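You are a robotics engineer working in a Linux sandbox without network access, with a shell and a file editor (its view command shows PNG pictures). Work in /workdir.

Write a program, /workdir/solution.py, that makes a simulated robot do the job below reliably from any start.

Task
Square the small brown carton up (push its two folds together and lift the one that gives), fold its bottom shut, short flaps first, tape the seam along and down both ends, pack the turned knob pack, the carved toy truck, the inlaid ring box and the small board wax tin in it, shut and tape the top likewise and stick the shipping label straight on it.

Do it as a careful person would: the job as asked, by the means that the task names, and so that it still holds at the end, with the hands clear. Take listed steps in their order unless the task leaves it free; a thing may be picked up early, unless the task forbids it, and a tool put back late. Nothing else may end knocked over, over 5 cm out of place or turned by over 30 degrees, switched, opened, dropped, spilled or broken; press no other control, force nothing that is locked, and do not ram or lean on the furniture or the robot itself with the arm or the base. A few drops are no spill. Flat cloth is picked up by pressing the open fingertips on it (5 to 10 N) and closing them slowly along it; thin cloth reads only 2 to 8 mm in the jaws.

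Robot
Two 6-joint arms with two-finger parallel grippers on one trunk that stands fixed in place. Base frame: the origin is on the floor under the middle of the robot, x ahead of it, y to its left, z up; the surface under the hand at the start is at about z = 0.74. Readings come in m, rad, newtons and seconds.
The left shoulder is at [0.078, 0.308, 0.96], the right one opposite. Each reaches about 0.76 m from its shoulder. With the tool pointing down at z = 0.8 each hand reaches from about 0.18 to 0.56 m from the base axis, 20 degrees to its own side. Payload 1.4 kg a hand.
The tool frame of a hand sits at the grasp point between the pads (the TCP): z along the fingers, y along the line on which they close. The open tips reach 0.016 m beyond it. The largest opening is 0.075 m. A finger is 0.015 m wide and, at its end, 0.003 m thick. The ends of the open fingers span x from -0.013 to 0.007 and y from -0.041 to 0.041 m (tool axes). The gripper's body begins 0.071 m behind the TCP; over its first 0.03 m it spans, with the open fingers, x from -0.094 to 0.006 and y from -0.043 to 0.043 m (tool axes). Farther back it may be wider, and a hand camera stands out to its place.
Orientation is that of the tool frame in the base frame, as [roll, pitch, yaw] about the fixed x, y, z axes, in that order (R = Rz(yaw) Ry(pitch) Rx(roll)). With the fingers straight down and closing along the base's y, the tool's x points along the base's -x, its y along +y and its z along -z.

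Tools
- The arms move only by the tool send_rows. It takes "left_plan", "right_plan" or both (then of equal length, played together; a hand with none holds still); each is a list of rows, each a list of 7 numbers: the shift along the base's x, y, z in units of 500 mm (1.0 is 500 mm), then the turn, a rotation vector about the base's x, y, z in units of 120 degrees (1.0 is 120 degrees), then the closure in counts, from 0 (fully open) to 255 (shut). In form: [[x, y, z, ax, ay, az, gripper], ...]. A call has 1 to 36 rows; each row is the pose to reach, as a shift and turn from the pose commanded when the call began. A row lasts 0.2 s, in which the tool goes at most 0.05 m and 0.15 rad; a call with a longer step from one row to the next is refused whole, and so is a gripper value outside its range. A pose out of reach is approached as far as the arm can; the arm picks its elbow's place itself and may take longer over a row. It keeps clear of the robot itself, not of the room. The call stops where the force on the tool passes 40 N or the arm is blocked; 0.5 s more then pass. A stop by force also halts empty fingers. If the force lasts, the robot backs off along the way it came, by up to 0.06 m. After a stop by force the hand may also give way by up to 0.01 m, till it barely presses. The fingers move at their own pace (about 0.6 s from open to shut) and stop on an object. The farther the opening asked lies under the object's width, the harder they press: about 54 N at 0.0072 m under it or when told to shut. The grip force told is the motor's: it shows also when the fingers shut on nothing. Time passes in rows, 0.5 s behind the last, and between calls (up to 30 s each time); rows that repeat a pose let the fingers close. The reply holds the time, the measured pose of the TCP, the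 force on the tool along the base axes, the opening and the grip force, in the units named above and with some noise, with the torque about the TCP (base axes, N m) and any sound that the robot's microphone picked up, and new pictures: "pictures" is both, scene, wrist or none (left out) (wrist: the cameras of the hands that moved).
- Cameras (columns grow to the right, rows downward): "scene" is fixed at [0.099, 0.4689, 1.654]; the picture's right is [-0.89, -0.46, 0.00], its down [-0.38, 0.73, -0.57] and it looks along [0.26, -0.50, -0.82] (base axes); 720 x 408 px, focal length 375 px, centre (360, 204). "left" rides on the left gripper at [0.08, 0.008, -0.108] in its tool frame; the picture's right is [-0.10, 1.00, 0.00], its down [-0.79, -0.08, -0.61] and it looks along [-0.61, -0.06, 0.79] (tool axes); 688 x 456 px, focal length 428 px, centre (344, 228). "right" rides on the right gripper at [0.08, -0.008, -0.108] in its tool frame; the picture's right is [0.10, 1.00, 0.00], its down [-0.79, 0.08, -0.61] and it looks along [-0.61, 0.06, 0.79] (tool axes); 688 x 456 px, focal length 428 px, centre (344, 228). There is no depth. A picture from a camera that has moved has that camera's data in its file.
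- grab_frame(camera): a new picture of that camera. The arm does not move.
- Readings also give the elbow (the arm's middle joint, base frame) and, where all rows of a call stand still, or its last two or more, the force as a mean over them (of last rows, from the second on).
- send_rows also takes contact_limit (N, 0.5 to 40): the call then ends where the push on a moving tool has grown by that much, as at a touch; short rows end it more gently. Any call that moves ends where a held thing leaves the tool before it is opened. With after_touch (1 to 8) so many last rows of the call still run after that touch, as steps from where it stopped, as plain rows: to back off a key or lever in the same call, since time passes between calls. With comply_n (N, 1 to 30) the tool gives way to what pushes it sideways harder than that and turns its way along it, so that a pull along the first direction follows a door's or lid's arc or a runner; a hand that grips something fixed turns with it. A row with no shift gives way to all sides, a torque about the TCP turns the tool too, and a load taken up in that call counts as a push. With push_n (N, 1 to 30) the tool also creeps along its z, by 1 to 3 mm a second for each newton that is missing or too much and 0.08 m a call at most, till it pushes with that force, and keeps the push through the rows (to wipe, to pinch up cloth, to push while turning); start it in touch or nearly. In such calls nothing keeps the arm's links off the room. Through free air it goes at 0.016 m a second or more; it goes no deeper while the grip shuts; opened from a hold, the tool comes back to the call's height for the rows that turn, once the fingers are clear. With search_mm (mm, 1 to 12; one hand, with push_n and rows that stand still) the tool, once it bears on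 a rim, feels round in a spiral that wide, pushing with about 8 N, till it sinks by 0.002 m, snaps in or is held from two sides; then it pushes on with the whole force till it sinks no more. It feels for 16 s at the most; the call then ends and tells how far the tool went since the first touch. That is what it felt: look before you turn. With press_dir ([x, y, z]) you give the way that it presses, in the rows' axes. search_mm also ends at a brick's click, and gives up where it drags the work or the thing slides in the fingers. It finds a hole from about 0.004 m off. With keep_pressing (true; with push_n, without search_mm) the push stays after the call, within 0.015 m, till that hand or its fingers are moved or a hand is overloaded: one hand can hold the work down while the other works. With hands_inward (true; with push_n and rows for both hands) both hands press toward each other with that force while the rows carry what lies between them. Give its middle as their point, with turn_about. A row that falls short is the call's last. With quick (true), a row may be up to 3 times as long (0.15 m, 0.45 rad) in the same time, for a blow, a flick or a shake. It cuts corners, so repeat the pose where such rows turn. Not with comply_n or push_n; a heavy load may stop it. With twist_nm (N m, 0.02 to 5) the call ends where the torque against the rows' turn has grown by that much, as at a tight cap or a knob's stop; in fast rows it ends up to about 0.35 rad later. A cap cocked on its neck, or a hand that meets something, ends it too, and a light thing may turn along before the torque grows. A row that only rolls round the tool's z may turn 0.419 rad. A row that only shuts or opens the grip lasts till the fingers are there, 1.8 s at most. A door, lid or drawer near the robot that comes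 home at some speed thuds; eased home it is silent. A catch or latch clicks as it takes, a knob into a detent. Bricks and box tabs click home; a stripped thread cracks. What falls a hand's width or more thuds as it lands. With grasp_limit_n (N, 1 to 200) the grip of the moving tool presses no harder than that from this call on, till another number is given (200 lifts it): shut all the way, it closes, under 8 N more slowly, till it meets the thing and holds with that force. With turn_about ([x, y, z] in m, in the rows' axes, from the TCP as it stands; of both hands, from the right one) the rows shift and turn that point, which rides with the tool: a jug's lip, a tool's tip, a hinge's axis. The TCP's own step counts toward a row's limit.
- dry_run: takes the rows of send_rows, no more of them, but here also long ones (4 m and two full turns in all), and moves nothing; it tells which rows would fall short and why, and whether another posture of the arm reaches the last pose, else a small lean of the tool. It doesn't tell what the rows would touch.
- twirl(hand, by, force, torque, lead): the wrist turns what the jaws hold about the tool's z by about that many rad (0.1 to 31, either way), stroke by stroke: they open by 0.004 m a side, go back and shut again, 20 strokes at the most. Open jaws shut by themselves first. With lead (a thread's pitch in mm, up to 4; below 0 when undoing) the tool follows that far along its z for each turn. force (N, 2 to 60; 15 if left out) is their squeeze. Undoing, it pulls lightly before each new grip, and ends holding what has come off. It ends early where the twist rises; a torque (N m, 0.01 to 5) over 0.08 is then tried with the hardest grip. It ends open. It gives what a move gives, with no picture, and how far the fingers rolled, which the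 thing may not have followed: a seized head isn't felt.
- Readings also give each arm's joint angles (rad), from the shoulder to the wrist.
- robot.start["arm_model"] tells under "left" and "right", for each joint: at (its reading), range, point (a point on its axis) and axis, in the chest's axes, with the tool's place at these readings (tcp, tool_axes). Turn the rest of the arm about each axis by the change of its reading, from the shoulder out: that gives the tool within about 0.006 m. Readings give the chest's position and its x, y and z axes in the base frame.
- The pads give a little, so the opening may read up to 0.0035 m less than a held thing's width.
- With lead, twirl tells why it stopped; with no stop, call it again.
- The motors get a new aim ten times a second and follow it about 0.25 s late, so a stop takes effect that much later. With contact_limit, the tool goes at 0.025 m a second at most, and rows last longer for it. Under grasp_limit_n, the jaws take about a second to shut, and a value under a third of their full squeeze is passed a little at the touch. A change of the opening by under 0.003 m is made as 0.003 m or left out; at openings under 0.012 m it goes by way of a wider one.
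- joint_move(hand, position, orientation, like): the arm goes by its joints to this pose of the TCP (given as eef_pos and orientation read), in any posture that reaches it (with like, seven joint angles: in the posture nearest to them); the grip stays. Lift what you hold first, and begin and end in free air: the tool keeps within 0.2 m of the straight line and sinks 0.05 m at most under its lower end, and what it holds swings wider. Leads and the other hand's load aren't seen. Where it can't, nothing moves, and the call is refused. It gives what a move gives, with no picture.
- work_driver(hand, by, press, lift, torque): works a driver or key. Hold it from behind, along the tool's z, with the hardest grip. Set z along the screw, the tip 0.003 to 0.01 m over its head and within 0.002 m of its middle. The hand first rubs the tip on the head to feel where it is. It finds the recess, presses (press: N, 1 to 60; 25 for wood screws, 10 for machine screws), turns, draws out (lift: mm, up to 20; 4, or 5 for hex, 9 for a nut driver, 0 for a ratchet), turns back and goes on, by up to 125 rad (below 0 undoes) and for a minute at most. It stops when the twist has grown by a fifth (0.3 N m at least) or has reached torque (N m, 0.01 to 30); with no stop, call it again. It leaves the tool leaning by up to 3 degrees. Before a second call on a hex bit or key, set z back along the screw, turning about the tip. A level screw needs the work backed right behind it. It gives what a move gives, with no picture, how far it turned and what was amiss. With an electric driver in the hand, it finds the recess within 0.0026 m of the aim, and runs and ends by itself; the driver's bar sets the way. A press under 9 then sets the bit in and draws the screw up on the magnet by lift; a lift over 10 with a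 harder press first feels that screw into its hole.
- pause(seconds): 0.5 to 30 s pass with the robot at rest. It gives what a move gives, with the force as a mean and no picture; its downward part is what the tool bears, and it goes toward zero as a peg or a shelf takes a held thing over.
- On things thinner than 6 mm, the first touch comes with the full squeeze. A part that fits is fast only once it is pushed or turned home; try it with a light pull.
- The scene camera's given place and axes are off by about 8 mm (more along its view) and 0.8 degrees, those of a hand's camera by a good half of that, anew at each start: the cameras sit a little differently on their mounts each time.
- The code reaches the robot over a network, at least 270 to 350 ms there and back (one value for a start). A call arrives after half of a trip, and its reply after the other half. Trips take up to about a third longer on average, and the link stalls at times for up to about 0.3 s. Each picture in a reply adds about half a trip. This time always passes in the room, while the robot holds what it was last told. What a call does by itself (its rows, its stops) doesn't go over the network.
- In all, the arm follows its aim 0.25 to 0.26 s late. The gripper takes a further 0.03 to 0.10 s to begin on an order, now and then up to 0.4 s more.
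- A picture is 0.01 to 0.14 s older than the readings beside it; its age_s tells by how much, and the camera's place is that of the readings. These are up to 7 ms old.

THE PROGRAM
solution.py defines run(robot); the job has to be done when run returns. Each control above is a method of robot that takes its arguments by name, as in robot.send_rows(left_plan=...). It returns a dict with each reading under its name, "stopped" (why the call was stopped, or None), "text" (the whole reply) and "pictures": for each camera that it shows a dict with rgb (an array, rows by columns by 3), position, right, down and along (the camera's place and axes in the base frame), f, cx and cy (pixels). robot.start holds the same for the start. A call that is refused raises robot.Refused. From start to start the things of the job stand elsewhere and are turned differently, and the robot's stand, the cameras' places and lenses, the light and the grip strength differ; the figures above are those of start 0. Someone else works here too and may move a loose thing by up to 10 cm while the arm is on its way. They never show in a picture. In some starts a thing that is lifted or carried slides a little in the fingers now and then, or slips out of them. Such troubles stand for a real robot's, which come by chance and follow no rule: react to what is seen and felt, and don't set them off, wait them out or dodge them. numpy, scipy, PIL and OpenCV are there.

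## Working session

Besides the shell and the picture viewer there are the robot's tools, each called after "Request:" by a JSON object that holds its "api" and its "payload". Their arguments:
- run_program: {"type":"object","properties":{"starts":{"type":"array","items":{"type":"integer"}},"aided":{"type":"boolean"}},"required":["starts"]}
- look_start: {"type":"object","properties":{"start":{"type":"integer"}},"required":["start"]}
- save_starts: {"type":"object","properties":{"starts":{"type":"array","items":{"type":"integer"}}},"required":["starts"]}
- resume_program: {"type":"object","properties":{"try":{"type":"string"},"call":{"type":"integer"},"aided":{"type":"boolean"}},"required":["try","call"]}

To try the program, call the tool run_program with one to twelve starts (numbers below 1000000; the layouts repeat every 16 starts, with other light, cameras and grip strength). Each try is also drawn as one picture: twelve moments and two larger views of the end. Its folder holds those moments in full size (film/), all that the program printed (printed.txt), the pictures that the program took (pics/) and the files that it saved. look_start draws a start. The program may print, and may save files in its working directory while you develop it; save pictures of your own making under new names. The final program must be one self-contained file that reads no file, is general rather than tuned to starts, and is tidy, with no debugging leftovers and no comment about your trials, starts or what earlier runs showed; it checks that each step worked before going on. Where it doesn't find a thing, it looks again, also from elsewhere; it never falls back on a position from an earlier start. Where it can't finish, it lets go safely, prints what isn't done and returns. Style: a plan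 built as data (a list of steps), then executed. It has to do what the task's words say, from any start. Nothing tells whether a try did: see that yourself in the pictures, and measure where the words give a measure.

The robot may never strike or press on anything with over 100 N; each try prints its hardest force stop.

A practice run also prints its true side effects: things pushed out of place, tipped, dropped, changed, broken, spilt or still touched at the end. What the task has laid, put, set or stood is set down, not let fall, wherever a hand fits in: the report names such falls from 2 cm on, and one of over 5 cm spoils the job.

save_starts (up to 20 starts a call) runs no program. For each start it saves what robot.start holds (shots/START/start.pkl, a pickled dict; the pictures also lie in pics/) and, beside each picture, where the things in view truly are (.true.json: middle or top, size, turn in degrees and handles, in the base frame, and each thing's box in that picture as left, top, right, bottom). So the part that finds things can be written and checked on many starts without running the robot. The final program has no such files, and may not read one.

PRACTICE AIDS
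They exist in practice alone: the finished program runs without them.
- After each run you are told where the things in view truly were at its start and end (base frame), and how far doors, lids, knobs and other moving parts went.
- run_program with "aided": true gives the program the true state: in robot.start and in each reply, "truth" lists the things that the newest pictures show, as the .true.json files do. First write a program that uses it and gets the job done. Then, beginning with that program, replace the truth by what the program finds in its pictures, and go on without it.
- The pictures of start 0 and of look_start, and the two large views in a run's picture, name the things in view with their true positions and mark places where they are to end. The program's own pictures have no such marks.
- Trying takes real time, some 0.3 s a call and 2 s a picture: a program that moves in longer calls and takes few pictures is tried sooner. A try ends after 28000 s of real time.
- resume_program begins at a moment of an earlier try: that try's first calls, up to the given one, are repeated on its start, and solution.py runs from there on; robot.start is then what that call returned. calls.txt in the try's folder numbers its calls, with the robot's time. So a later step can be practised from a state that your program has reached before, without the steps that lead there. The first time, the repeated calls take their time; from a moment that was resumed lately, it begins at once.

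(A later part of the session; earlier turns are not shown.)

```bash
cd /workdir && cat fin/c_things.py fin/f_holds.py
```

```text
# ---------------------------------------------------------------- the things

BOARD, FLAP = 3.5, 75.5                 # the card's thickness and a flap's length, mm
LENGTH, WIDTH, HEIGHT = 220, 150, 101   # the carton inside, mm
GOODS = {'knob pack': (80, 48, 36), 'toy truck': (92, 44, 38), 'ring box': (52, 52, 38), 'wax tin': (56, 56, 30)}
LABEL, LABEL_HEIGHT, LEAFLET_LEAN = (76, 114, 0.2), 75, 35
ROLL, ROLLER = V(40, 8, 29), V(151, -52, 29)    # the tape roll's and the roller's middles in the gun's frame
GUN_GRIP = Frame((-0.055, -0.018, 0.025), tool(180, -12))       # the tool's place on the gun while it tapes


def panels(frame, skew, upper, lower):
    """The carton's twelve panels as boxes, about the middle of its walls: x along the seam, z along the tube.

    Walls and flaps go round from the long wall at -y; a flap is 0 degrees open and 90 shut.
    """
    slant = V(cos(skew), sin(skew), 0) * WIDTH / 2; long = V(LENGTH / 2, 0, 0)
    folds = [-long - slant, long - slant, long + slant, -long + slant]; boxes = []
    for k in range(4):
        a, b = folds[k], folds[(k + 1) % 4]
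        width = norm(b - a); u = (b - a) / width; inward = V(-u[1], u[0], 0)
        half = HEIGHT / 2 - BOARD * (k % 2)
        boxes.append(frame.box((a + b - inward * BOARD) / 2, (width, BOARD, 2 * half), np.c_[u, inward, UP]))
        for end, angle in ((1, upper[k]), (-1, lower[k])):
            out, under = UP * end * cos(angle) + inward * sin(angle), inward * cos(angle) - UP * end * sin(angle)
            boxes.append(frame.box((a + b + out * FLAP - under * BOARD) / 2 + UP * end * half,
                                   (width - 2 * BOARD, BOARD, FLAP), np.c_[u, under, out]))
    return boxes


def backed(panel, mm):
    """A panel's box made thicker by mm on its inner face, or on its outer face where mm is negative."""
    middle, axes, half = panel
    return middle + axes[:, 1] * mm / 2000, axes, half + V(0, abs(mm) / 2000, 0)


class Carton:
    """The carton's state. Its frame lies on the table: under the lower long wall's middle while the carton
    lies (the upper end then points along -y), and under the carton's middle while it stands."""

    def __init__(self, spot, lying=True, skew=2, upper=(0, 0, 0, 0), lower=(0, 0, 0, 0)):
        self.spot, self.lying, self.skew, self.upper, self.lower = V(*spot), lying, skew, V(*upper), V(*lower)

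    def but(self, **changes): return Carton(**{**vars(self), **changes})

    @property
    def frame(self): return on_table(*self.spot)

    @property
    def rim(self):
        """The height of the long flaps' upper hinges while it stands, mm."""
        return HEIGHT + (BOARD if self.lower.min() > 45 else FLAP)

    @property
    def middle(self):
        at = self.frame
        if self.lying: return Frame(at(WIDTH / 2 * cos(self.skew), 0, BOARD + WIDTH / 2 * sin(self.skew)), at.R @ Rx(90))
        return Frame(at(0, 0, self.rim - HEIGHT / 2), at.R)

    def boxes(self): return panels(self.middle, self.skew, self.upper, self.lower)


def block(size, middle): return V(*middle) + SIGNS * size / 2
def disc(r, z, x=0, y=0): return np.array([(x + r * cos(a), y + r * sin(a), z) for a in range(0, 360, 15)])
def gun_boxes(at): return [at.box(ROLL, (100, 100, 58)), at.box((-85, -18, 27), (140, 30, 34)), at.box((125, -35, 29), (80, 60, 58))]


GUN_SKIN = np.vstack([disc(r, z, *c[:2])[::k] for r, c, k in ((55, ROLL, 2), (12, ROLLER, 4)) for z in (0, 58)] + [block((140, 24, 34), (-85, -18, 27))])


def shape(name, spot):
    """A thing's boxes where it stands at spot (x, y and yaw)."""
    at = on_table(*spot)
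    if name == 'gun': return gun_boxes(at)
    if name == 'feeder': return [at.box((0, 26, 37.5), (120, 118, 75)), at.box((0, 0, LABEL_HEIGHT), LABEL)]
    if name == 'leaflet': return [at.box((110, 0, 124), (30, 520, 330), Ry(LEAFLET_LEAN))]
    return [at.box((0, 0, GOODS[name][2] / 2), GOODS[name])]


# ---------------------------------------------------------------- how the hands stand to the work

def lack(have, want, unit_of_lack):
    """By how much values fall short of what is wanted, as one number."""
    return norm(np.maximum(want - np.asarray(have), 0)) / unit_of_lack


def between(a, b, share): return a + (b - a) * share


class Room:
    """What a piece of work has to keep clear of: boxes, and the table's near edge."""

    def __init__(self, boxes, near): self.boxes, self.near = boxes, near
    def keeps(self, points, mm): return lack(distance(points, self.boxes), mm / 1000, 0.006)
    def bears(self, points, mm): return lack(np.asarray(points)[..., 0], self.near + mm / 1000, 0.005)

    def strain(self, ways, work=(), mm=7):
        """What stands against the hands being at these waypoints, with the boxes of the work about them."""
        strain, arms = [], []
        for hand, way in ways.items():
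            q, margin = way.solve(hand)
            give = jacobian(hand, q, way.pt).T @ way.F / STIFF
            X, r = balls(hand, q); arms.append((balls(hand, q + give)[0], X, r))
            points = hand_points(way.gap / 1000)
            P = way.p + (points[points[:, 2] < -0.01] - way.pt) @ way.R.T
            strain += [lack(np.r_[margin, q + give - Q_LOW, Q_HIGH - q - give], 0.16, 0.05), lack(-abs(give), -0.14, 0.02),
                       lack(leeway(hand, X, r), 0.014, 0.005), lack(X[3:5, 0], 0.07, 0.015), lack(P[:, 2], TABLE + 0.008, 0.004),
                       self.keeps(P, 15), lack(distance(P, work), mm / 1000, 0.004),
                       lack(arm_room(hand, q, [*self.boxes, *work]), 0.015, 0.005)]
        return strain + [lack([apart(a[k], a[2], b[k], b[2]) for k in (0, 1)], 0.012, 0.005) for a, b in itertools.combinations(arms, 2)]


class Sweep(Room):
    """Gathers the points near the table that a piece of work passes through."""

    def __init__(self, *holds):
        super().__init__([], 0)
        self.points = np.zeros((0, 3))
        for hold in holds: hold.strains(self)

    def keeps(self, points, mm):
        self.points = np.vstack([self.points, points[points[:, 2] < TABLE + 0.09]])
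        return 0


class Hold:
    """The hands' waypoints for one piece of work. CHOICES is what is free in them: a likely value and a spread each."""
    CHOICES = {}

    def __init__(self, x, **given):
        vars(self).update(zip(self.CHOICES, x), choices=x, **given)

    @classmethod
    def suited(cls, room, start=(), **given):
        """The choices that strain the arms least; .left_over tells what strain remains."""
        likely, spread = np.array(list(cls.CHOICES.values()), float).T
        first = (np.r_[start, likely[len(start):]] - likely) / spread + 0.3
        fit = least_squares(lambda u: np.r_[cls(likely + u * spread, **given).strains(room), 0.5 * u], first, max_nfev=25, ftol=0.005)
        hold = cls(likely + fit.x * spread, **given)
        hold.left_over = fit.fun[:-len(likely)].max()
        return hold


class Dragging(Hold):
    """Both fingertips press on the flat carton and slide it towards the spot goal, 40 degrees at a time."""
    CHOICES = dict(way_x=(0, 0.04), way_y=(0, 0.04), way_yaw=(0, 12), left_x=(-30, 40), left_y=(20, 40), left_tilt=(18, 6), left_roll=(0, 30),
                   right_x=(140, 40), right_y=(-20, 40), right_tilt=(8, 8), right_roll=(0, 30))
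    MIDDLE, HALF = 75, V(160, 97)       # the x of what is pressed on, and its usable half sizes
    PRESS, PULL = 7, 2.8                # N

    @property
    def part(self): return 1 / math.ceil(abs(self.goal[2] - self.carton.spot[2]) / 40 + 0.01)

    def spot(self, share):
        bulge = V(self.way_x, self.way_y, self.way_yaw) * 4 * share * (1 - share)
        return shifted(between(shifted(self.carton.spot, self.MIDDLE), shifted(self.goal, self.MIDDLE), share) + bulge, -self.MIDDLE)

    def press(self, hand, share, up=0, effort=0, pull=ZERO):
        x, y, tilt, roll = (getattr(self, f'{hand}_{part}') for part in ('x', 'y', 'tilt', 'roll'))
        p = on_table(*self.spot(share))(x, y, BOARD + (BOARD if self.carton.lying else self.carton.rim) + up)
        return Way(p, tool(heading(p - shoulder(hand)), tilt, roll), 0, pull - UP * effort * self.PRESS)

    def strains(self, room):
        tips = V((self.left_x, self.left_y), (self.right_x, self.right_y))
        strain = [lack(-outside(tips - V(self.MIDDLE, 0), self.HALF), 0, 5), lack(norm(tips[0] - tips[1]), 150, 15), lack((-self.left_tilt, -self.right_tilt), -28, 2)]
        for share in np.linspace(0, 1, 7)[1:]:
            carton = self.carton.but(spot=self.spot(share))
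            strain += [room.keeps(skin(carton.boxes(), 0.04), 15), room.bears(carton.frame(self.MIDDLE), 60)]
        for share, up in ((0, 30), (0, 0), (self.part / 2, 0), (self.part, 0), (self.part, 30)):
            ways = {hand: self.press(hand, share, up, 1) for hand in HANDS}
            strain += room.strain(ways) + [room.bears([way.p for way in ways.values()], 25)]
        return strain


class Turning(Dragging):
    """The same on the shut upper end of the standing carton."""
    CHOICES = {**Dragging.CHOICES, 'way_x': (0, 0.01), 'way_y': (0, 0.01), 'left_x': (-75, 20), 'left_y': (0, 20), 'right_x': (75, 20), 'right_y': (0, 20)}
    MIDDLE, HALF, PRESS, PULL = 0, V(90, 45), 4.5, 3.4


class Squaring(Hold):
    """The left fingertip pins the lower layer of the flat carton; the right one lifts the far fold and pushes it over."""
    CHOICES = dict(pin_x=(-25, 18), az=(75, 10), tilt=(35, 3), fold_az=(180, 12), fold_tilt=(29, 3))
    FOLD_Y, OVER = -45, 137

    def pin(self, y, z, push=0):
        at = self.carton.frame
        return Way(at(self.pin_x, y, z), at.R @ tool(self.az, self.tilt, self.az + 3), 0, at.along(0, max(push - 5, 0) / 4, -push))

    def fold(self, angle, push=0, out=0):
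        at = self.carton.frame; R = at.R @ Ry(-angle)
        r, under = np.interp(angle, (0, 90), (148, 137)) + out, np.interp(angle, (0, 6, 60), (1.5, 7.4, 4))
        force = at.along(-max(sin(angle), angle < 90), 0, cos(angle) * (0.5 if angle < 90 else 1)) * push
        return Way(at(110, self.FOLD_Y, BOARD) + R @ V(r, 0, -under) / 1000, at.R @ tool(self.fold_az, self.fold_tilt, self.fold_az - 90), 0, force)

    def strains(self, room):
        at, pin = self.carton.frame, self.pin(-124, 3, 10)
        strain = [room.bears([at(self.pin_x, -135), at(275, self.FOLD_Y)], 15), room.bears(at(0, 0), 60)]
        for angle in (2, 90, 120, self.OVER):
            boxes = self.carton.but(skew=angle).boxes()
            strain += room.strain({'left': pin, 'right': self.fold(angle, 3)}, boxes, 2) + [room.keeps(skin(boxes, 0.04), 15)]
        return strain


class Raising(Hold):
    """The left hand pinches the lying carton's upper long flap, lifts the carton by it and stands it up at the spot goal."""
    CHOICES = dict(x=(0, 25), az=(45, 8), dip=(16, 4), roll=(90, 5), yaw_share=(0.3, 0.3), way_x=(0, 0.04), way_y=(0, 0.04))

    def state(self, angle):
        """The frame of the carton's middle when it has been turned up by angle."""
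        k, height = angle / 90, self.carton.but(lying=False).rim - HEIGHT / 2
        x, y = between(self.carton.middle.origin[:2], self.goal[:2], k) + V(self.way_x, self.way_y) * 4 * k * (1 - k)
        yaw = between(self.carton.spot[2], self.goal[2], k + (self.yaw_share - 0.5) * 4 * k * (1 - k))
        z = height * sin(angle) + (WIDTH / 2 + BOARD) * cos(angle) + np.interp(angle, (0, 20, 80, 90), (0, 14, 20, 0))
        return Frame(on_table(x, y)(0, 0, z), Rz(yaw) @ Rx(90 - angle))

    def pinch(self, angle, gap=0):
        middle, bent = self.state(angle), np.interp(angle, (0, 30, 80, 90), (self.dip, 2, 4, 0))
        flap = -bent if angle else self.carton.upper[2]
        hinge = V(self.x + WIDTH / 2 * cos(self.carton.skew), WIDTH / 2 * sin(self.carton.skew) + BOARD / 2, HEIGHT / 2)
        return Way(middle(*hinge + 63 * V(0, -sin(flap), cos(flap))), middle.R @ Rx(-90 - bent) @ tool(self.az, 90, self.roll), gap, pt=ZERO)

    def strains(self, room):
        strain = []
        for angle in (0, 30, 60, 90):
            middle = self.state(angle); boxes = panels(middle, self.carton.skew, self.carton.upper, self.carton.lower)
            strain += room.strain({'left': self.pinch(angle)}, boxes[:7] + boxes[8:], 3)
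            strain += [room.keeps(skin(boxes, 0.04), 20), room.bears(middle.origin, 60)]
        return strain + room.strain({'left': self.pinch(0, 40).back(60)}) + room.strain({'left': self.pinch(90, 40).back(45)})


class Folding(Hold):
    """Both hands push a pair of facing flaps in, so that their pushes on the light carton cancel.

    CREASE is the greatest torque that such a flap takes, in N mm, and DEEP the angle that it is pushed to.
    """

    def hinge(self, hand):
        """The frame of a hand's flap: x along the hinge, y into the carton, z up."""
        at, k = self.carton.frame, self.FLAPS[hand]
        R, reach = at.R @ Rz(90 * k), LENGTH / 2 if k % 2 else WIDTH / 2
        return Frame(at.origin + R @ V(self.shift * (1 if k < 2 else -1), -reach - BOARD / 2, self.carton.rim - BOARD * (k % 2)) / 1000, R)

    def reach(self, angle): return np.interp(angle, (30, min(self.DEEP, 130)), (60, self.r))

    def push(self, hand, angle, effort=0, out=0, shear=0, lift=0):
        """The fingertip on a flap at this angle. An effort of 1 is the force that the crease usually takes."""
        hinge, along, normal = self.hinge(hand), V(0, sin(angle), cos(angle)), V(0, -cos(angle), sin(angle))
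        inward, aside, yaw, back = (getattr(self, f'{hand}_{part}', 0) for part in ('inward', 'aside', 'yaw', 'back'))
        R = hinge.R @ Rx(inward - np.interp(angle, (85, 130), (0, back))) @ Ry(aside) @ Rz(yaw) @ DOWN
        force = effort * self.CREASE * np.interp(angle, (0, 10, 24, 45, 80, 110), (0.2, 0.55, 1, 1, 0.65, 0.45)) / self.reach(angle)
        return Way(hinge(*along * (self.reach(angle) + lift) + normal * (3.5 + out)), R, 0, hinge.along(*-force * normal - V(shear, 0, 0)))

    def felt(self, hand, arm):
        """How far a hand has folded its flap, with what effort, and by how much its tip has sunk towards the hinge."""
        _, y, z = self.hinge(hand).local(arm.pose()[0])
        angle = heading((z, y)) + 4; usual = self.push(hand, angle, 1).F
        return angle, arm.exerts() @ usual / (usual @ usual), self.reach(angle) - math.hypot(y, z)

    def folded(self, angle):
        return self.carton.but(upper=[angle if k in self.FLAPS.values() else a for k, a in enumerate(self.carton.upper)])

    def strains(self, room):
        boxes = self.carton.boxes()
        strain = [room.bears(corners(boxes[::3]).mean(1), 10), room.keeps(skin(boxes[::3], 0.04), 20)]
        for angle, effort, out in ((0, 0, 20), (52, 1.2, 0), (82, 1.2, 0), (self.DEEP, 1, 0))[:3 + (self.DEEP > 90)]:
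            ways = {hand: self.push(hand, angle, effort, out) for hand in HANDS}
            flaps = enumerate(self.folded(angle).boxes()[1::3])
            work = [backed(flap, 25) if k in self.FLAPS.values() else backed(backed(flap, -90), 4) for k, flap in flaps if k in self.FLAPS.values() or k % 2 == 0]
            strain += room.strain(ways, work, 3)
        return strain


class ShortFolding(Folding):
    CHOICES = dict(shift=(4, 15), r=(40, 4), left_inward=(18, 10), left_aside=(-3, 10), left_yaw=(-35, 40), left_back=(17, 8),
                   right_inward=(0, 10), right_aside=(-10, 10), right_yaw=(-100, 40), right_back=(14, 8))
    FLAPS, CREASE, DEEP, SHEARS = {'left': 3, 'right': 1}, 320, 145, (2.8, 1.5, 0, -1.5, 4)


class LongFolding(Folding):
    CHOICES = dict(shift=(0, 12), r=(52, 3), left_inward=(35, 8), left_aside=(15, 12), left_yaw=(-80, 40),
                   right_inward=(38, 8), right_aside=(0, 12), right_yaw=(-45, 40))
    FLAPS, CREASE, DEEP, SHEARS = {'left': 2, 'right': 0}, 470, 84, (0,)


class Taping(Hold):
    """The right hand rolls the gun up the carton's +x wall, along the seam and down the other wall, and tips it to cut.
    The left hand first keeps the long flaps shut, and then steadies the carton from beside the tape."""
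    CHOICES = dict(rise=(80, 4), fall=(40, 1), shut_x=(-55, 12), shut_tilt=(24, 5), steady_x=(-10, 25), steady_y=(50, 5),
                   steady_az=(-40, 25), steady_tilt=(25, 5), steady_roll=(-40, 40))
    LOW, END, PAUSE = 74, LENGTH / 2 + BOARD + 10, 52       # the roller: how far down the walls, x at the walls, x while the left hand shifts
    CUT, GIVE = 20, 7       # the tipping that brings the blade to the wall; how far gun and fingers give under the roller's push, mm
    ROLLER_AT, off = GUN_GRIP.local(ROLLER / 1000) / 1000, ZERO     # off: by how much the roller has been felt to stand off, mm

    def roller(self, x, down, force=ZERO, tipped=0):
        """The roller at x, down mm below where it rolls on the top. The gun leans up from the seam less and less."""
        at, lean = self.carton.frame, np.interp(x, (-115, self.PAUSE), (self.fall, self.rise)) + tipped
        p = at(*self.off + V(x, 0, self.carton.rim + BOARD + 10 - down))
        return Way(p, at.R @ Ry(lean) @ Rx(90) @ GUN_GRIP.R, 0, at.R @ force, self.ROLLER_AT)

    def miss(self, arm):
        """How far an arm's roller stands from its goal, along the carton's axes."""
        return (arm.pose(self.ROLLER_AT)[0] - arm.goal(self.ROLLER_AT).p) @ self.carton.frame.R * 1000

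    def shut(self, up, gap, force=ZERO):
        at = self.carton.frame
        return Way(at(self.shut_x, 0, self.carton.rim + BOARD + up), at.R @ tool(0, self.shut_tilt), gap, at.R @ force)

    def steady(self, up, force=ZERO):
        at = self.carton.frame
        return Way(at(self.steady_x, self.steady_y, self.carton.rim + BOARD + up),
                   at.R @ tool(self.steady_az, self.steady_tilt, self.steady_roll), 0, at.R @ force)

    def gun(self, way):
        R = way.R @ GUN_GRIP.R.T
        return Frame(way.p - R @ ROLLER / 1000, R)

    def strains(self, room):
        shut, steady, push = self.shut(0, 40, V(3, 0, -16)), self.steady(0, V(-3, 0, -16)), V(5.5, 0, 0)
        strain = room.strain({'left': self.shut(50, 75)})
        midway = self.roller(self.PAUSE, 0, -5 * UP)
        for left, right in ((shut, self.roller(self.END + 20, self.LOW)), (shut, self.roller(self.END, 0, -push)), (self.shut(25, 40), midway),
                            (self.steady(30), midway), (steady, self.roller(-30, 0, -6 * UP)), (steady, self.roller(-self.END, 0, push)),
                            (steady, self.roller(-self.END, self.LOW, push)), (steady, self.roller(-self.END - 12, 30)),
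                            (steady, self.roller(-self.END - 22, self.LOW, ZERO, self.CUT))):
            gun = self.gun(right); points = gun.origin + GUN_SKIN @ gun.R.T / 1000
            strain += room.strain({'left': left, 'right': right}) + [room.keeps(points, 15), lack(distance(points, [SHELF]), 0.02, 0.005)]
            strain.append(lack(distance(left.p + (hand_points(left.gap / 1000) - TIP) @ left.R.T, gun_boxes(gun)), 0.012, 0.004))
        return strain


class Tipping(Hold):
    """Both hands squeeze the shut end of the carton, each with one open finger, and lay it down at the spot goal."""
    CHOICES = dict(lean=(45, 3), first=(50, 5), last=(-15, 5))

    def squeeze(self, hand, angle, force=0, out=0):
        s = SIDE[hand]
        at = on_table(*between(shifted(self.carton.spot, 0, -48), shifted(self.goal, 0, -6), angle / 90))
        R = at.R @ Rx(between(self.first, self.last, angle / 90)) @ tool(90 - 90 * s, self.lean, -90 * s)
        z = 126 * sin(angle) + 120 * cos(angle) + 12 * sin(2 * angle)
        finger = TIP - V(0, 0.0375, 0) * np.sign(R[:, 1] @ at.along(s))
        return Way(at(-s * (LENGTH / 2 + BOARD + out), 0, z), R, 75, at.along(s * force), finger)

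    def strains(self, room):
        walls = self.carton.boxes()[::3]
        strain = [room.bears(corners(walls).mean(1), 10), room.keeps(skin(walls, 0.04), 20)]
        for angle, out in ((0, 25), (0, 0), (45, 0), (90, 0), (90, 25)):
            strain += room.strain({hand: self.squeeze(hand, angle, 7 * (out == 0), out) for hand in HANDS})
        return strain


class Labelling(Hold):
    """The left hand pinches the jutting end of the label at the spot feeder, peels it off and lays it along the carton's seam.
    The right fingertip keeps it there while the left fingers let go."""
    CHOICES = dict(x=(0, 6), az=(0, 14), dip=(15, 4), lay_dip=(33, 3), dab_az=(130, 25), dab_tilt=(18, 5), dab_roll=(90, 40))
    HALF = LABEL[1] / 2
    aside, askew = 0, 0     # by how much the held label has been seen to be off, in mm and degrees

    def pinch(self, at, back, up, dip, gap=0):
        """The fingers on the end of a label, which is back mm behind the frame at and up mm above it."""
        return Way(at(self.x, -back, up), at.R @ Rx(-dip) @ tool(90 + self.az, 90, self.roll), gap, pt=ZERO)

    def peel(self, share, gap=0):
        back, up, dip = (np.interp(share, (0, 0.5, 1), marks) for marks in ((self.HALF, 50, 60), (4, 35, 85), (self.dip, 28, 28)))
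        return self.pinch(on_table(*self.feeder), back, LABEL_HEIGHT + up, dip, gap)

    def lay(self, angle, gap=0):
        """The label's far end lies in its place, and the held one is raised about it by this angle."""
        at, back = self.carton.frame, (LABEL[1] - 2) * cos(angle)
        end = Frame(at(self.HALF - back, -self.aside, self.carton.rim + BOARD), at.R @ Rz(-90 - self.askew))
        return self.pinch(end, 0, LABEL[1] * sin(angle), self.lay_dip, gap)

    def hanging(self, x):
        """The label as a box while it hangs over the carton: its held end's place, and its turn and slope."""
        end = Frame(self.carton.frame(*x[:3]), self.carton.frame.R @ Rz(x[3]) @ Ry(x[4]))
        return [end.box((self.HALF, 0, 0), LABEL, Rz(90))]

    def dab(self, x, y, up=0, force=0):
        at = self.carton.frame
        return Way(at(x, y, self.carton.rim + BOARD + up), at.R @ tool(self.dab_az, self.dab_tilt, self.dab_roll), 0, -UP * force)

    def strains(self, room):
        boxes = self.carton.boxes()
        strain = [room.bears(corners(boxes[::3]).mean(1), 10), room.keeps(skin(boxes[::3], 0.04), 20)]
        for way in (self.peel(0, 30).back(40), self.peel(0, 30), self.peel(1)):
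            strain += room.strain({'left': way}, boxes, 12)
        for ways in ({'left': self.lay(55)}, {'left': self.lay(7), 'right': self.dab(25, 0, 0, 6)}, {'left': self.lay(7, 8).back(35)},
                     {'right': self.dab(-50, 28, 0, 6)}, {'right': self.dab(50, 28, 0, 6)}):
            strain += room.strain(ways, boxes, 2)
        return strain


class Arrangement(Hold):
    """Where the carton lies to be squared, where it stands to be shut and taped, and where it is tipped and laid down."""
    PARTS = (Squaring, Raising, ShortFolding, LongFolding, Taping, ShortFolding, LongFolding, Taping, Tipping, Raising)
    CHOICES = dict(flat_x=(0.44, 0.04), flat_y=(-0.1, 0.04), flat_yaw=(-85, 12), x=(0.42, 0.04), y=(-0.12, 0.04), yaw=(-35, 12),
                   tip_x=(0, 0.025), tip_y=(0, 0.025), tip_yaw=(-40, 12), laid_x=(0, 25), laid_y=(-20, 25), laid_yaw=(-5, 10),
                   **{f'{k} {name}': choice for k, part in enumerate(PARTS) for name, choice in part.CHOICES.items()})

    def __init__(self, x, **given):
        super().__init__(x, **given)
        self.flat, self.standing = V(self.flat_x, self.flat_y, self.flat_yaw), V(self.x, self.y, self.yaw)
        self.tipping = self.standing + V(self.tip_x, self.tip_y, self.tip_yaw)
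        self.laid = shifted(self.tipping, self.laid_x, self.laid_y, self.laid_yaw)

    def holds(self):
        shut, ends = V(90, 90, 90, 90), V(0, 85, 0, 85)
        inverted, upright = Carton(self.standing, False, 90), Carton(self.standing, False, 90, lower=shut)
        cartons = (Carton(self.flat), Carton(self.flat, skew=87), inverted, inverted.but(upper=ends), inverted, upright,
                   upright.but(upper=ends), upright, inverted.but(spot=self.tipping, upper=shut), Carton(self.laid, skew=90, lower=shut))
        for k, (part, carton) in enumerate(zip(self.PARTS, cartons)):
            x = [getattr(self, f'{k} {name}') for name in part.CHOICES]
            goal = {Raising: self.standing, Tipping: self.laid}.get(part, carton.spot)
            yield (k, *x, *carton.spot, *goal), part(x, carton=carton, goal=goal)

    def strains(self, room):
        for key, hold in self.holds():
            if key not in self.known: self.known[key] = hold.strains(room)
        return [s for key, _ in self.holds() for s in self.known[key]]
```

```bash
cd /workdir && cat fin/g_job.py fin/h_carry.py
```

```text
# ---------------------------------------------------------------- the job's state

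REST = {'left': Way(V(0.26, 0.40, 0.99), tool(25, 10), pt=ZERO), 'right': Way(V(0.26, -0.44, 0.99), tool(-30, 10), pt=ZERO)}
CAMERA_AT = {hand: V(0.08, 0.008 * SIDE[hand], -0.108) for hand in HANDS}


def camera_axes(hand):
    """A hand camera's right, down and along in the tool frame, as columns."""
    along, down = unit((-0.61, -0.06 * SIDE[hand], 0.79)), V(-0.79, -0.08 * SIDE[hand], -0.61)
    right = unit(np.cross(down, along))
    return np.c_[right, np.cross(along, right), along]


def watching(hand, eye, target, roll):
    """The waypoint that puts a hand's camera at eye, with target above the fingers in its picture."""
    along = unit(target - eye); down = rotv(along * rad(roll)) @ unit(np.cross(along, np.cross(V(1, 0, 0), along)))
    R = np.c_[np.cross(down, along), down, along] @ Rx(-13) @ camera_axes(hand).T
    return Way(eye, R, 75, pt=CAMERA_AT[hand])


class Job(Bot):
    """The robot, its cameras and what it knows of the table."""

    def __init__(self, robot):
        super().__init__(robot)
        self.carton, self.spots = None, {}      # spots: x, y and yaw of each thing that stands on the table
        self.layout, self.gun_home = None, None
        self.holding = {}                       # by hand: the thing in it, the grip, and the spot that it was taken from

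    def boxes(self, *without):
        """What stands on the table, as boxes."""
        things = [box for name, spot in self.spots.items() if name not in without for box in shape(name, spot)]
        return things + ([] if 'carton' in without else self.carton.boxes())

    def room(self, *without): return Room(self.boxes(*without), self.near)

    def rest(self, *hands, boxes=None):
        for hand in hands or HANDS:
            if norm(self.arms[hand].goal(ZERO).p - REST[hand].p) > 0.03:
                self.travel(hand, REST[hand], boxes or self.boxes())

    def hold(self, kind, room=None, **given):
        """The best hold of a kind for the carton as it is, sought also from the choices that the layout has made."""
        tried = []
        for start in [(), *(hold.choices for _, hold in self.layout.holds() if type(hold) is kind)]:
            tried.append(kind.suited(room or self.room('carton'), start, **{'carton': self.carton, **given}))
            if tried[-1].left_over < 1: break
        best = min(tried, key=lambda hold: hold.left_over)
        self.log_hold(best)
        return best

    def withdraw(self, ways, **options):
        """Moves the hands towards their waypoints as far as they reach with ease."""
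        for hand, way in ways.items():
            now = self.arms[hand].goal(way.pt)
            shares = [k for k in np.linspace(0, 1, 9) if way.but(p=between(now.p, way.p, k)).solve(hand)[1] > 0.04]
            ways[hand] = way.but(p=between(now.p, way.p, max(shares, default=0)))
        return self.move(ways, **{'step': 18, **options})

    def go(self, hand, way, boxes=None, **options):
        """Takes a hand to a waypoint, the other one making way where it has to."""
        other = OTHER[hand]
        if apart(*balls(hand, way.solve(hand)[0]), *balls(other, self.arms[other].q)) < 0.005: self.rest(other)
        self.travel(hand, way, boxes or self.boxes(), **options)

    def gather(self, ways):
        """Takes both hands to their waypoints, first the one whose place is the freer."""
        def freedom(hand): return apart(*balls(hand, ways[hand].solve(hand)[0]), *balls(OTHER[hand], self.arms[OTHER[hand]].q))
        for hand in sorted(ways, key=freedom, reverse=True): self.go(hand, ways[hand])
        self.settle(*ways)

    def viewpoints(self, hand, targets, boxes, reach, side):
        """One viewpoint on each target, in postures that differ as much as they can, in a short order.

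        With side, they lie about that way from the target.
        """
        points, other = hand_points(0.075), balls(OTHER[hand], self.arms[OTHER[hand]].q)
        chosen = []
        for target in targets:
            fine = []
            for _ in range(600 if side is None else 2000):
                slant = unit(V(*self.rng.normal(size=2) * 0.55, 1) if side is None else unit(side) + self.rng.normal(size=3) * 0.14)
                way = watching(hand, target + slant * self.rng.uniform(*reach), target, self.rng.uniform(-180, 180))
                q, margin = way.solve(hand)
                ordinary = slant[2] > 0.6 and abs(q[4] - math.pi / 2) < 0.9 or side is not None
                if ordinary and margin > 0.2 and chain(hand, q)[2][3:, 0].min() > 0.14 and clearance(hand, q, points, boxes, other) > 0.035:
                    unlike = [norm((q - c) * V(1.5, 1.5, 1.5, 1, 1, 0.6)) for c, _ in chosen] or [-norm(q - self.arms[hand].q)]
                    fine.append((min(unlike), q, way))
                    if len(fine) == 25: break
            if fine: chosen.append(max(fine, key=lambda f: f[0])[1:])
        q = self.arms[hand].q
        while chosen:
            q, way = chosen.pop(int(np.argmin([abs(c - q).max() for c, _ in chosen])))
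            yield way

    def tour(self, hand, targets, boxes, reach=(0.27, 0.42), side=None):
        """Takes a hand's picture of each target that it can get a view of."""
        for way in self.viewpoints(hand, targets, boxes, reach, side):
            try: self.travel(hand, way, boxes)
            except Trouble: continue
            yield self.eyes.look(hand)

    def spot_of(self, name, views, near=None):
        """Where the views show a thing, or None. What has a colour like its own is left out of them."""
        alike = ('carton', 'leaflet', 'toy truck', 'ring box') if name in ('toy truck', 'ring box') else ()
        return locate(name, views, self.boxes(name, *{'carton', *self.spots} - {*alike}), near)[0]

    def note(self, name, spot):
        """Keeps a thing's new spot, at the one of its like turns that is nearest to the old; gives how far it moved."""
        old = self.spots[name]
        self.spots[name] = V(*spot[:2], old[2] + wrap(spot[2] - old[2], SYMMETRY[name]))
        return norm(spot[:2] - old[:2])

    def find(self, name):
        """Looks for a thing that is not where it was, ever wider about that place."""
        self.rest()
        last, views = on_table(*self.spots[name]), [self.eyes.look('scene')]
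        hand = 'left' if last.origin[1] > -0.1 else 'right'
        for spread in (30, 80, 150):
            views += self.tour(hand, [last(*self.rng.normal(size=2) * spread) for _ in range(2)], self.boxes() + UNEXPLORED[:1])
            spot = self.spot_of(name, views)
            if spot is not None: return self.note(name, spot)
            hand = OTHER[hand] if abs(last.origin[1]) < 0.25 else hand
        raise Trouble(f'the {name} is not to be seen')

    def see_carton(self, *hands, otherwise=()):
        """Looks at the carton from the scene camera and with the hands, and brings its state up to date.

        otherwise lists the states that it may be in instead. Gives the views.
        """
        views = []
        for _ in range(3):
            for hand in hands or HANDS:
                walls = corners(self.carton.boxes()[::3]).mean(1)
                views += self.tour(hand, [between(walls.mean(0), wall, 0.3) for wall in walls[:2]], self.boxes(), (0.33, 0.45))
            views.append(self.eyes.look('scene'))
            carton, share = fit_carton(views, self.carton)
            for state, far in [(state, False) for state in otherwise] + [(state, True) for state in (self.carton, *otherwise)]:
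                if share < (0.65 if far else 0.9):
                    other, its_share = fit_carton(views, sought_carton(views, state) if far else state)
                    if its_share > share + 0.03: carton, share = other, its_share
            self.log(carton, share, views)
            if share > 0.5:
                self.carton = carton
                return views
            self.rest(*hands)
        raise Trouble('the carton is not to be seen as it should be')


UNEXPLORED = [(V(0.5, 0, TABLE), LEVEL, V(0.4, 1, 0.09)), (V(0.86, -0.3, TABLE), LEVEL, V(0.3, 0.4, 0.4)),
              (V(0.4, 0.9, 1), LEVEL, V(1, 0.33, 1)), (V(0.4, -1, 1), LEVEL, V(1, 0.28, 1))]
OVERVIEW = {'left': [(0.27, 0.2), (0.5, 0.25), (0.52, 0.05)], 'right': [(0.45, -0.5), (0.64, -0.3), (0.24, -0.35)]}
CARTON_MARKS = {'left': [(-70, -70), (-70, 70), (-40, 0), (0, -60), (0, 60), (-70, 0)],
                'right': [(-50, -70), (-50, 70), (200, -70), (200, 70), (75, 0), (150, 0)]}


def survey(job):
    """Looks at the table from many postures, and calibrates arms and cameras on the flat carton."""
    first = [job.eyes.refresh(View(camera, job.robot.start['pictures'][camera], job.arms)) for camera in ('scene', 'right')]
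    job.rest(boxes=UNEXPLORED)
    views = [job.eyes.look('scene')]
    spot = flat_carton(first + views)
    for hand in ('right', 'left'):
        views += job.tour(hand, [V(x, y, TABLE) for x, y in OVERVIEW[hand]], UNEXPLORED, (0.36, 0.48))
        if spot is None: spot = flat_carton(views)
        if spot is None: raise Trouble('the flat carton is not to be seen')
        views += job.tour(hand, [on_table(*spot)(*mark) for mark in CARTON_MARKS[hand]], UNEXPLORED)
        job.rest(hand, boxes=UNEXPLORED)
    job.carton, share = job.eyes.calibrate(views, spot, (50, 45, 30, 18, 10, 6))
    job.log(job.carton, share, views)
    if share < 0.5: raise Trouble('the pictures of the flat carton do not agree')
    job.near, job.sides = table_edges(views)
    for name in ('feeder', 'leaflet', 'gun', *GOODS):
        hand = 'right' if name in ('leaflet', 'gun') else 'left'
        for _ in range(4):
            spot = feeder(views) if name == 'feeder' else leaflet(views, job.boxes()) if name == 'leaflet' else job.spot_of(name, views)
            if spot is not None: break
            views += job.tour(hand, [V(x, y, TABLE) + job.rng.normal(size=3) * V(0.06, 0.06, 0) for x, y in OVERVIEW[hand]], UNEXPLORED)
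        else:
            raise Trouble(f'the {name} is not to be seen')
        job.spots[name] = spot
    job.gun_home = job.spots['gun']

# ---------------------------------------------------------------- carrying things

TAKEN_AT = {'knob pack': V(0, 0, 29), 'toy truck': V(0, 0, 31), 'ring box': V(0, 0, 29), 'wax tin': V(0, 0, 25), 'gun': V(-75, -18, 25)}
JAWS = {'knob pack': 48, 'toy truck': 28, 'ring box': 52, 'wax tin': 56, 'gun': 23}     # a thing's width between the pads, mm
WEIGHT = {'gun': (V(30, -5, 25), 4), **{name: (V(0, 0, 18), 1) for name in GOODS}}      # where its weight acts, and that weight


def grips(name, tilts, point=None):
    """The tool's places on a thing, at these tilts and from each side that the thing can be taken from."""
    point = TAKEN_AT[name] if point is None else point
    return [Frame(Rz(az) @ point / 1000, tool(az, tilt)) for az in range(0, 360, max(SYMMETRY[name], 30)) for tilt in tilts]


def grasp(spot, grip, gap=None, up=0):
    """The waypoint at which the hand has the grip on a thing at spot."""
    at = on_table(*spot)
    return Way(at(*grip.origin * 1000) + UP * up / 1000, at.R @ grip.R, gap, pt=ZERO)


def wide(name): return min(JAWS[name] + 32, 75)
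def eyeing(way): return way.but(p=way.p + UP * 0.03 + way.R @ V(0.04, 0, -0.07))


def awkwardness(room, hand, name, spot, grip):
    """How much stands against a hand taking a thing from spot, or leaving it there, with this grip."""
    way = grasp(spot, grip, wide(name))
    if way.solve(hand)[1] < 0: return 50
    tips = way.p + hand_points(way.gap / 1000)[:len(FINGER)] @ way.R.T
    strain = [s for w in (way, way.back(50), eyeing(way)) for s in room.strain({hand: w})]
    return norm(strain + [room.keeps(tips, 10)]) + 0.5 * (1 + way.R[2, 2])


def pick(job, name, choose):
    """Takes a thing up from the table. choose() gives the awkwardness, the hand, the grip and whatever goes with them."""
    sought = False
    for _ in range(7):
        cost, *choice = choose()
        if cost > 14: raise Trouble(f'there is no way to move the {name}')
        hand, grip = choice[:2]; arm = job.arms[hand]
        job.rest(OTHER[hand])
        job.go(hand, eyeing(grasp(job.spots[name], grip, 75)))
        spot = job.spot_of(name, [job.eyes.look(hand)], job.spots[name])
        sought = spot is None and not sought
        if sought: job.find(name)
        if sought or spot is not None and job.note(name, spot) > 0.02: continue
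        way = grasp(job.spots[name], grip, wide(name))
        job.move({hand: way.back(45)}, hold=1); job.settle(hand)
        if job.move({hand: [way.back(k) for k in (34, 23, 13, 8, 4, 0)]}, hold=1) and norm(arm.pose(ZERO)[0] - way.p) < 0.012:
            job.move({hand: way.but(gap=0)}, hold=3)
        if arm.opening == 0 and (abs(arm.gap - JAWS[name]) < 7 if name == 'gun' else arm.gap > 20):
            arm.load = grip.local(WEIGHT[name][0] / 1000) / 1000, WEIGHT[name][1]
            arm.held = grip.local(GUN_SKIN / 1000 if name == 'gun' else skin(shape(name, ZERO)) - UP * TABLE) / 1000
            job.holding[hand] = name, grip, job.spots[name]
            if job.withdraw({hand: way.but(gap=0).back(0, 55)}, hold=1) and arm.holds(): return choice
        arm.release()
        job.move({hand: Way(gap=75)}, hold=2); job.withdraw({hand: way.but(gap=75).back(30, 45)})
    raise Trouble(f'the {name} cannot be picked up')


def lost(job, name, hand):
    """Whether a thing has slipped out of the hand. It is then taken to lie below that hand."""
    if job.arms[hand].holds(): return False
    job.arms[hand].release()
    job.spots[name] = V(*job.arms[hand].pose(ZERO)[0][:2], 0)
    return True


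def bring(job, name, hand, way):
    """Takes the hand that holds a thing to a waypoint. False where the thing slipped out on the way."""
    try:
        job.go(hand, way, job.boxes(name), turn=0.1)
    except Trouble:
        if job.arms[hand].holds(): raise
    return not lost(job, name, hand)


def put(job, name, hand, grip, spot):
    """Sets the thing in a hand down at spot. False where it slipped out on the way."""
    if not bring(job, name, hand, grasp(spot, grip, up=45)): return False
    job.move({hand: grasp(spot, grip, up=12)}, step=15, hold=1); job.settle(hand)
    if lost(job, name, hand): return False
    job.arms[hand].release()
    job.move({hand: grasp(spot, grip, up=-1)}, step=5, hold=1)
    job.move({hand: grasp(spot, grip, wide(name))}, hold=3)
    job.withdraw({hand: grasp(spot, grip).back(30, 35)})
    job.spots[name] = V(*spot)
    return True


def set_down(job, hand):
    """Sets the thing in a hand down where it was taken from."""
    name, grip, spot = job.holding[hand]
    if not put(job, name, hand, grip, spot): job.find(name)


def carry(job, name, choose):
    """Moves a thing. choose() gives the awkwardness, the hand, the grip and the spot to take it to."""
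    for _ in range(4):
        if put(job, name, *pick(job, name, choose)): return
        job.find(name)
    raise Trouble(f'the {name} keeps slipping')


def free_spots(job, name, about, yaws, points=np.zeros((0, 3))):
    """Spots on the table where a thing stands clear of the others and of the points, nearest to about first."""
    others, (right, left) = job.boxes(name), job.sides
    places = itertools.product(np.arange(job.near + 0.035, 0.62, 0.02), np.arange(right + 0.04, left - 0.035, 0.02))
    for x, y in sorted(places, key=lambda place: norm(place - about[:2]))[:400]:
        for yaw in yaws:
            own = shape(name, (x, y, yaw)); edges = skin(own[:1]); overhang = max(job.near - edges[:, 0].min(), right - edges[:, 1].min(), edges[:, 1].max() - left)
            if overhang < -0.005 and distance(skin(own), others).min() > 0.025 and distance(points, own).min(initial=1) > 0.028:
                yield V(x, y, yaw)


def best_move(job, name, spots, further=lambda spot: 0):
    """The least awkwardness, and its hand, grip and spot, for moving a thing to one of the spots; earlier ones are preferred."""
    room, best = job.room(name), (40,)
    hands, tilts = (['right'], range(-10, 31, 10)) if name == 'gun' else (HANDS, range(-30, 41, 10))
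    takes = sorted(((awkwardness(room, hand, name, job.spots[name], grip), hand, grip) for hand in hands for grip in grips(name, tilts)), key=lambda t: t[0])
    for k, spot in enumerate(spots):
        if k * 0.004 + takes[0][0] > best[0] - 0.3: break
        later = further(spot) + k * 0.004 + 3 * math.exp((job.near - spot[0]) / 0.03)
        for cost, hand, grip in takes:
            if later + cost < min(best[0], 14):
                best = min(best, (later + cost + awkwardness(room, hand, name, spot, grip), hand, grip, spot), key=lambda b: b[0])
    job.log_choice(name, best)
    return best


def clear_away(job, points, names):
    """Moves those of the named things away that stand among the points."""
    for name in sorted(set(names) & set(job.spots), key=lambda name: -job.spots[name][1]):
        if distance(points, shape(name, job.spots[name])).min() < 0.02:
            about = job.spots[name] + V(0, -0.05 if name == 'gun' else 0.05, 0)
            yaws = (40, 20, 0, -20) if name == 'gun' else about[2] + V(0, 45, -45, 90, -90)
            carry(job, name, lambda: best_move(job, name, free_spots(job, name, about, yaws, points)))
            job.rest()


def lay_gun_ready(job, sweep):
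    """Turns the gun on the table so that the right hand can take the grip for taping."""
    def regrip(spot): return awkwardness(job.room('gun'), 'right', 'gun', spot, GUN_GRIP)
    if regrip(job.spots['gun']) > 1.5:
        carry(job, 'gun', lambda: best_move(job, 'gun', free_spots(job, 'gun', V(0.38, -0.56), (50, 35, 65), sweep.points), regrip))


def return_gun(job):
    """Puts the gun back where it lay at first."""
    def at_home(spot): return norm(spot[:2] - job.gun_home[:2]) < 0.03 and abs(wrap(spot[2] - job.gun_home[2])) < 17
    def spots(): return filter(at_home, itertools.chain([job.gun_home], free_spots(job, 'gun', job.gun_home, job.gun_home[2] + V(0, 12, -12))))
    for _ in range(3):
        job.find('gun')
        if at_home(job.spots['gun']): return
        carry(job, 'gun', lambda: best_move(job, 'gun', spots()))
    raise Trouble('the gun is not back in its place')
```

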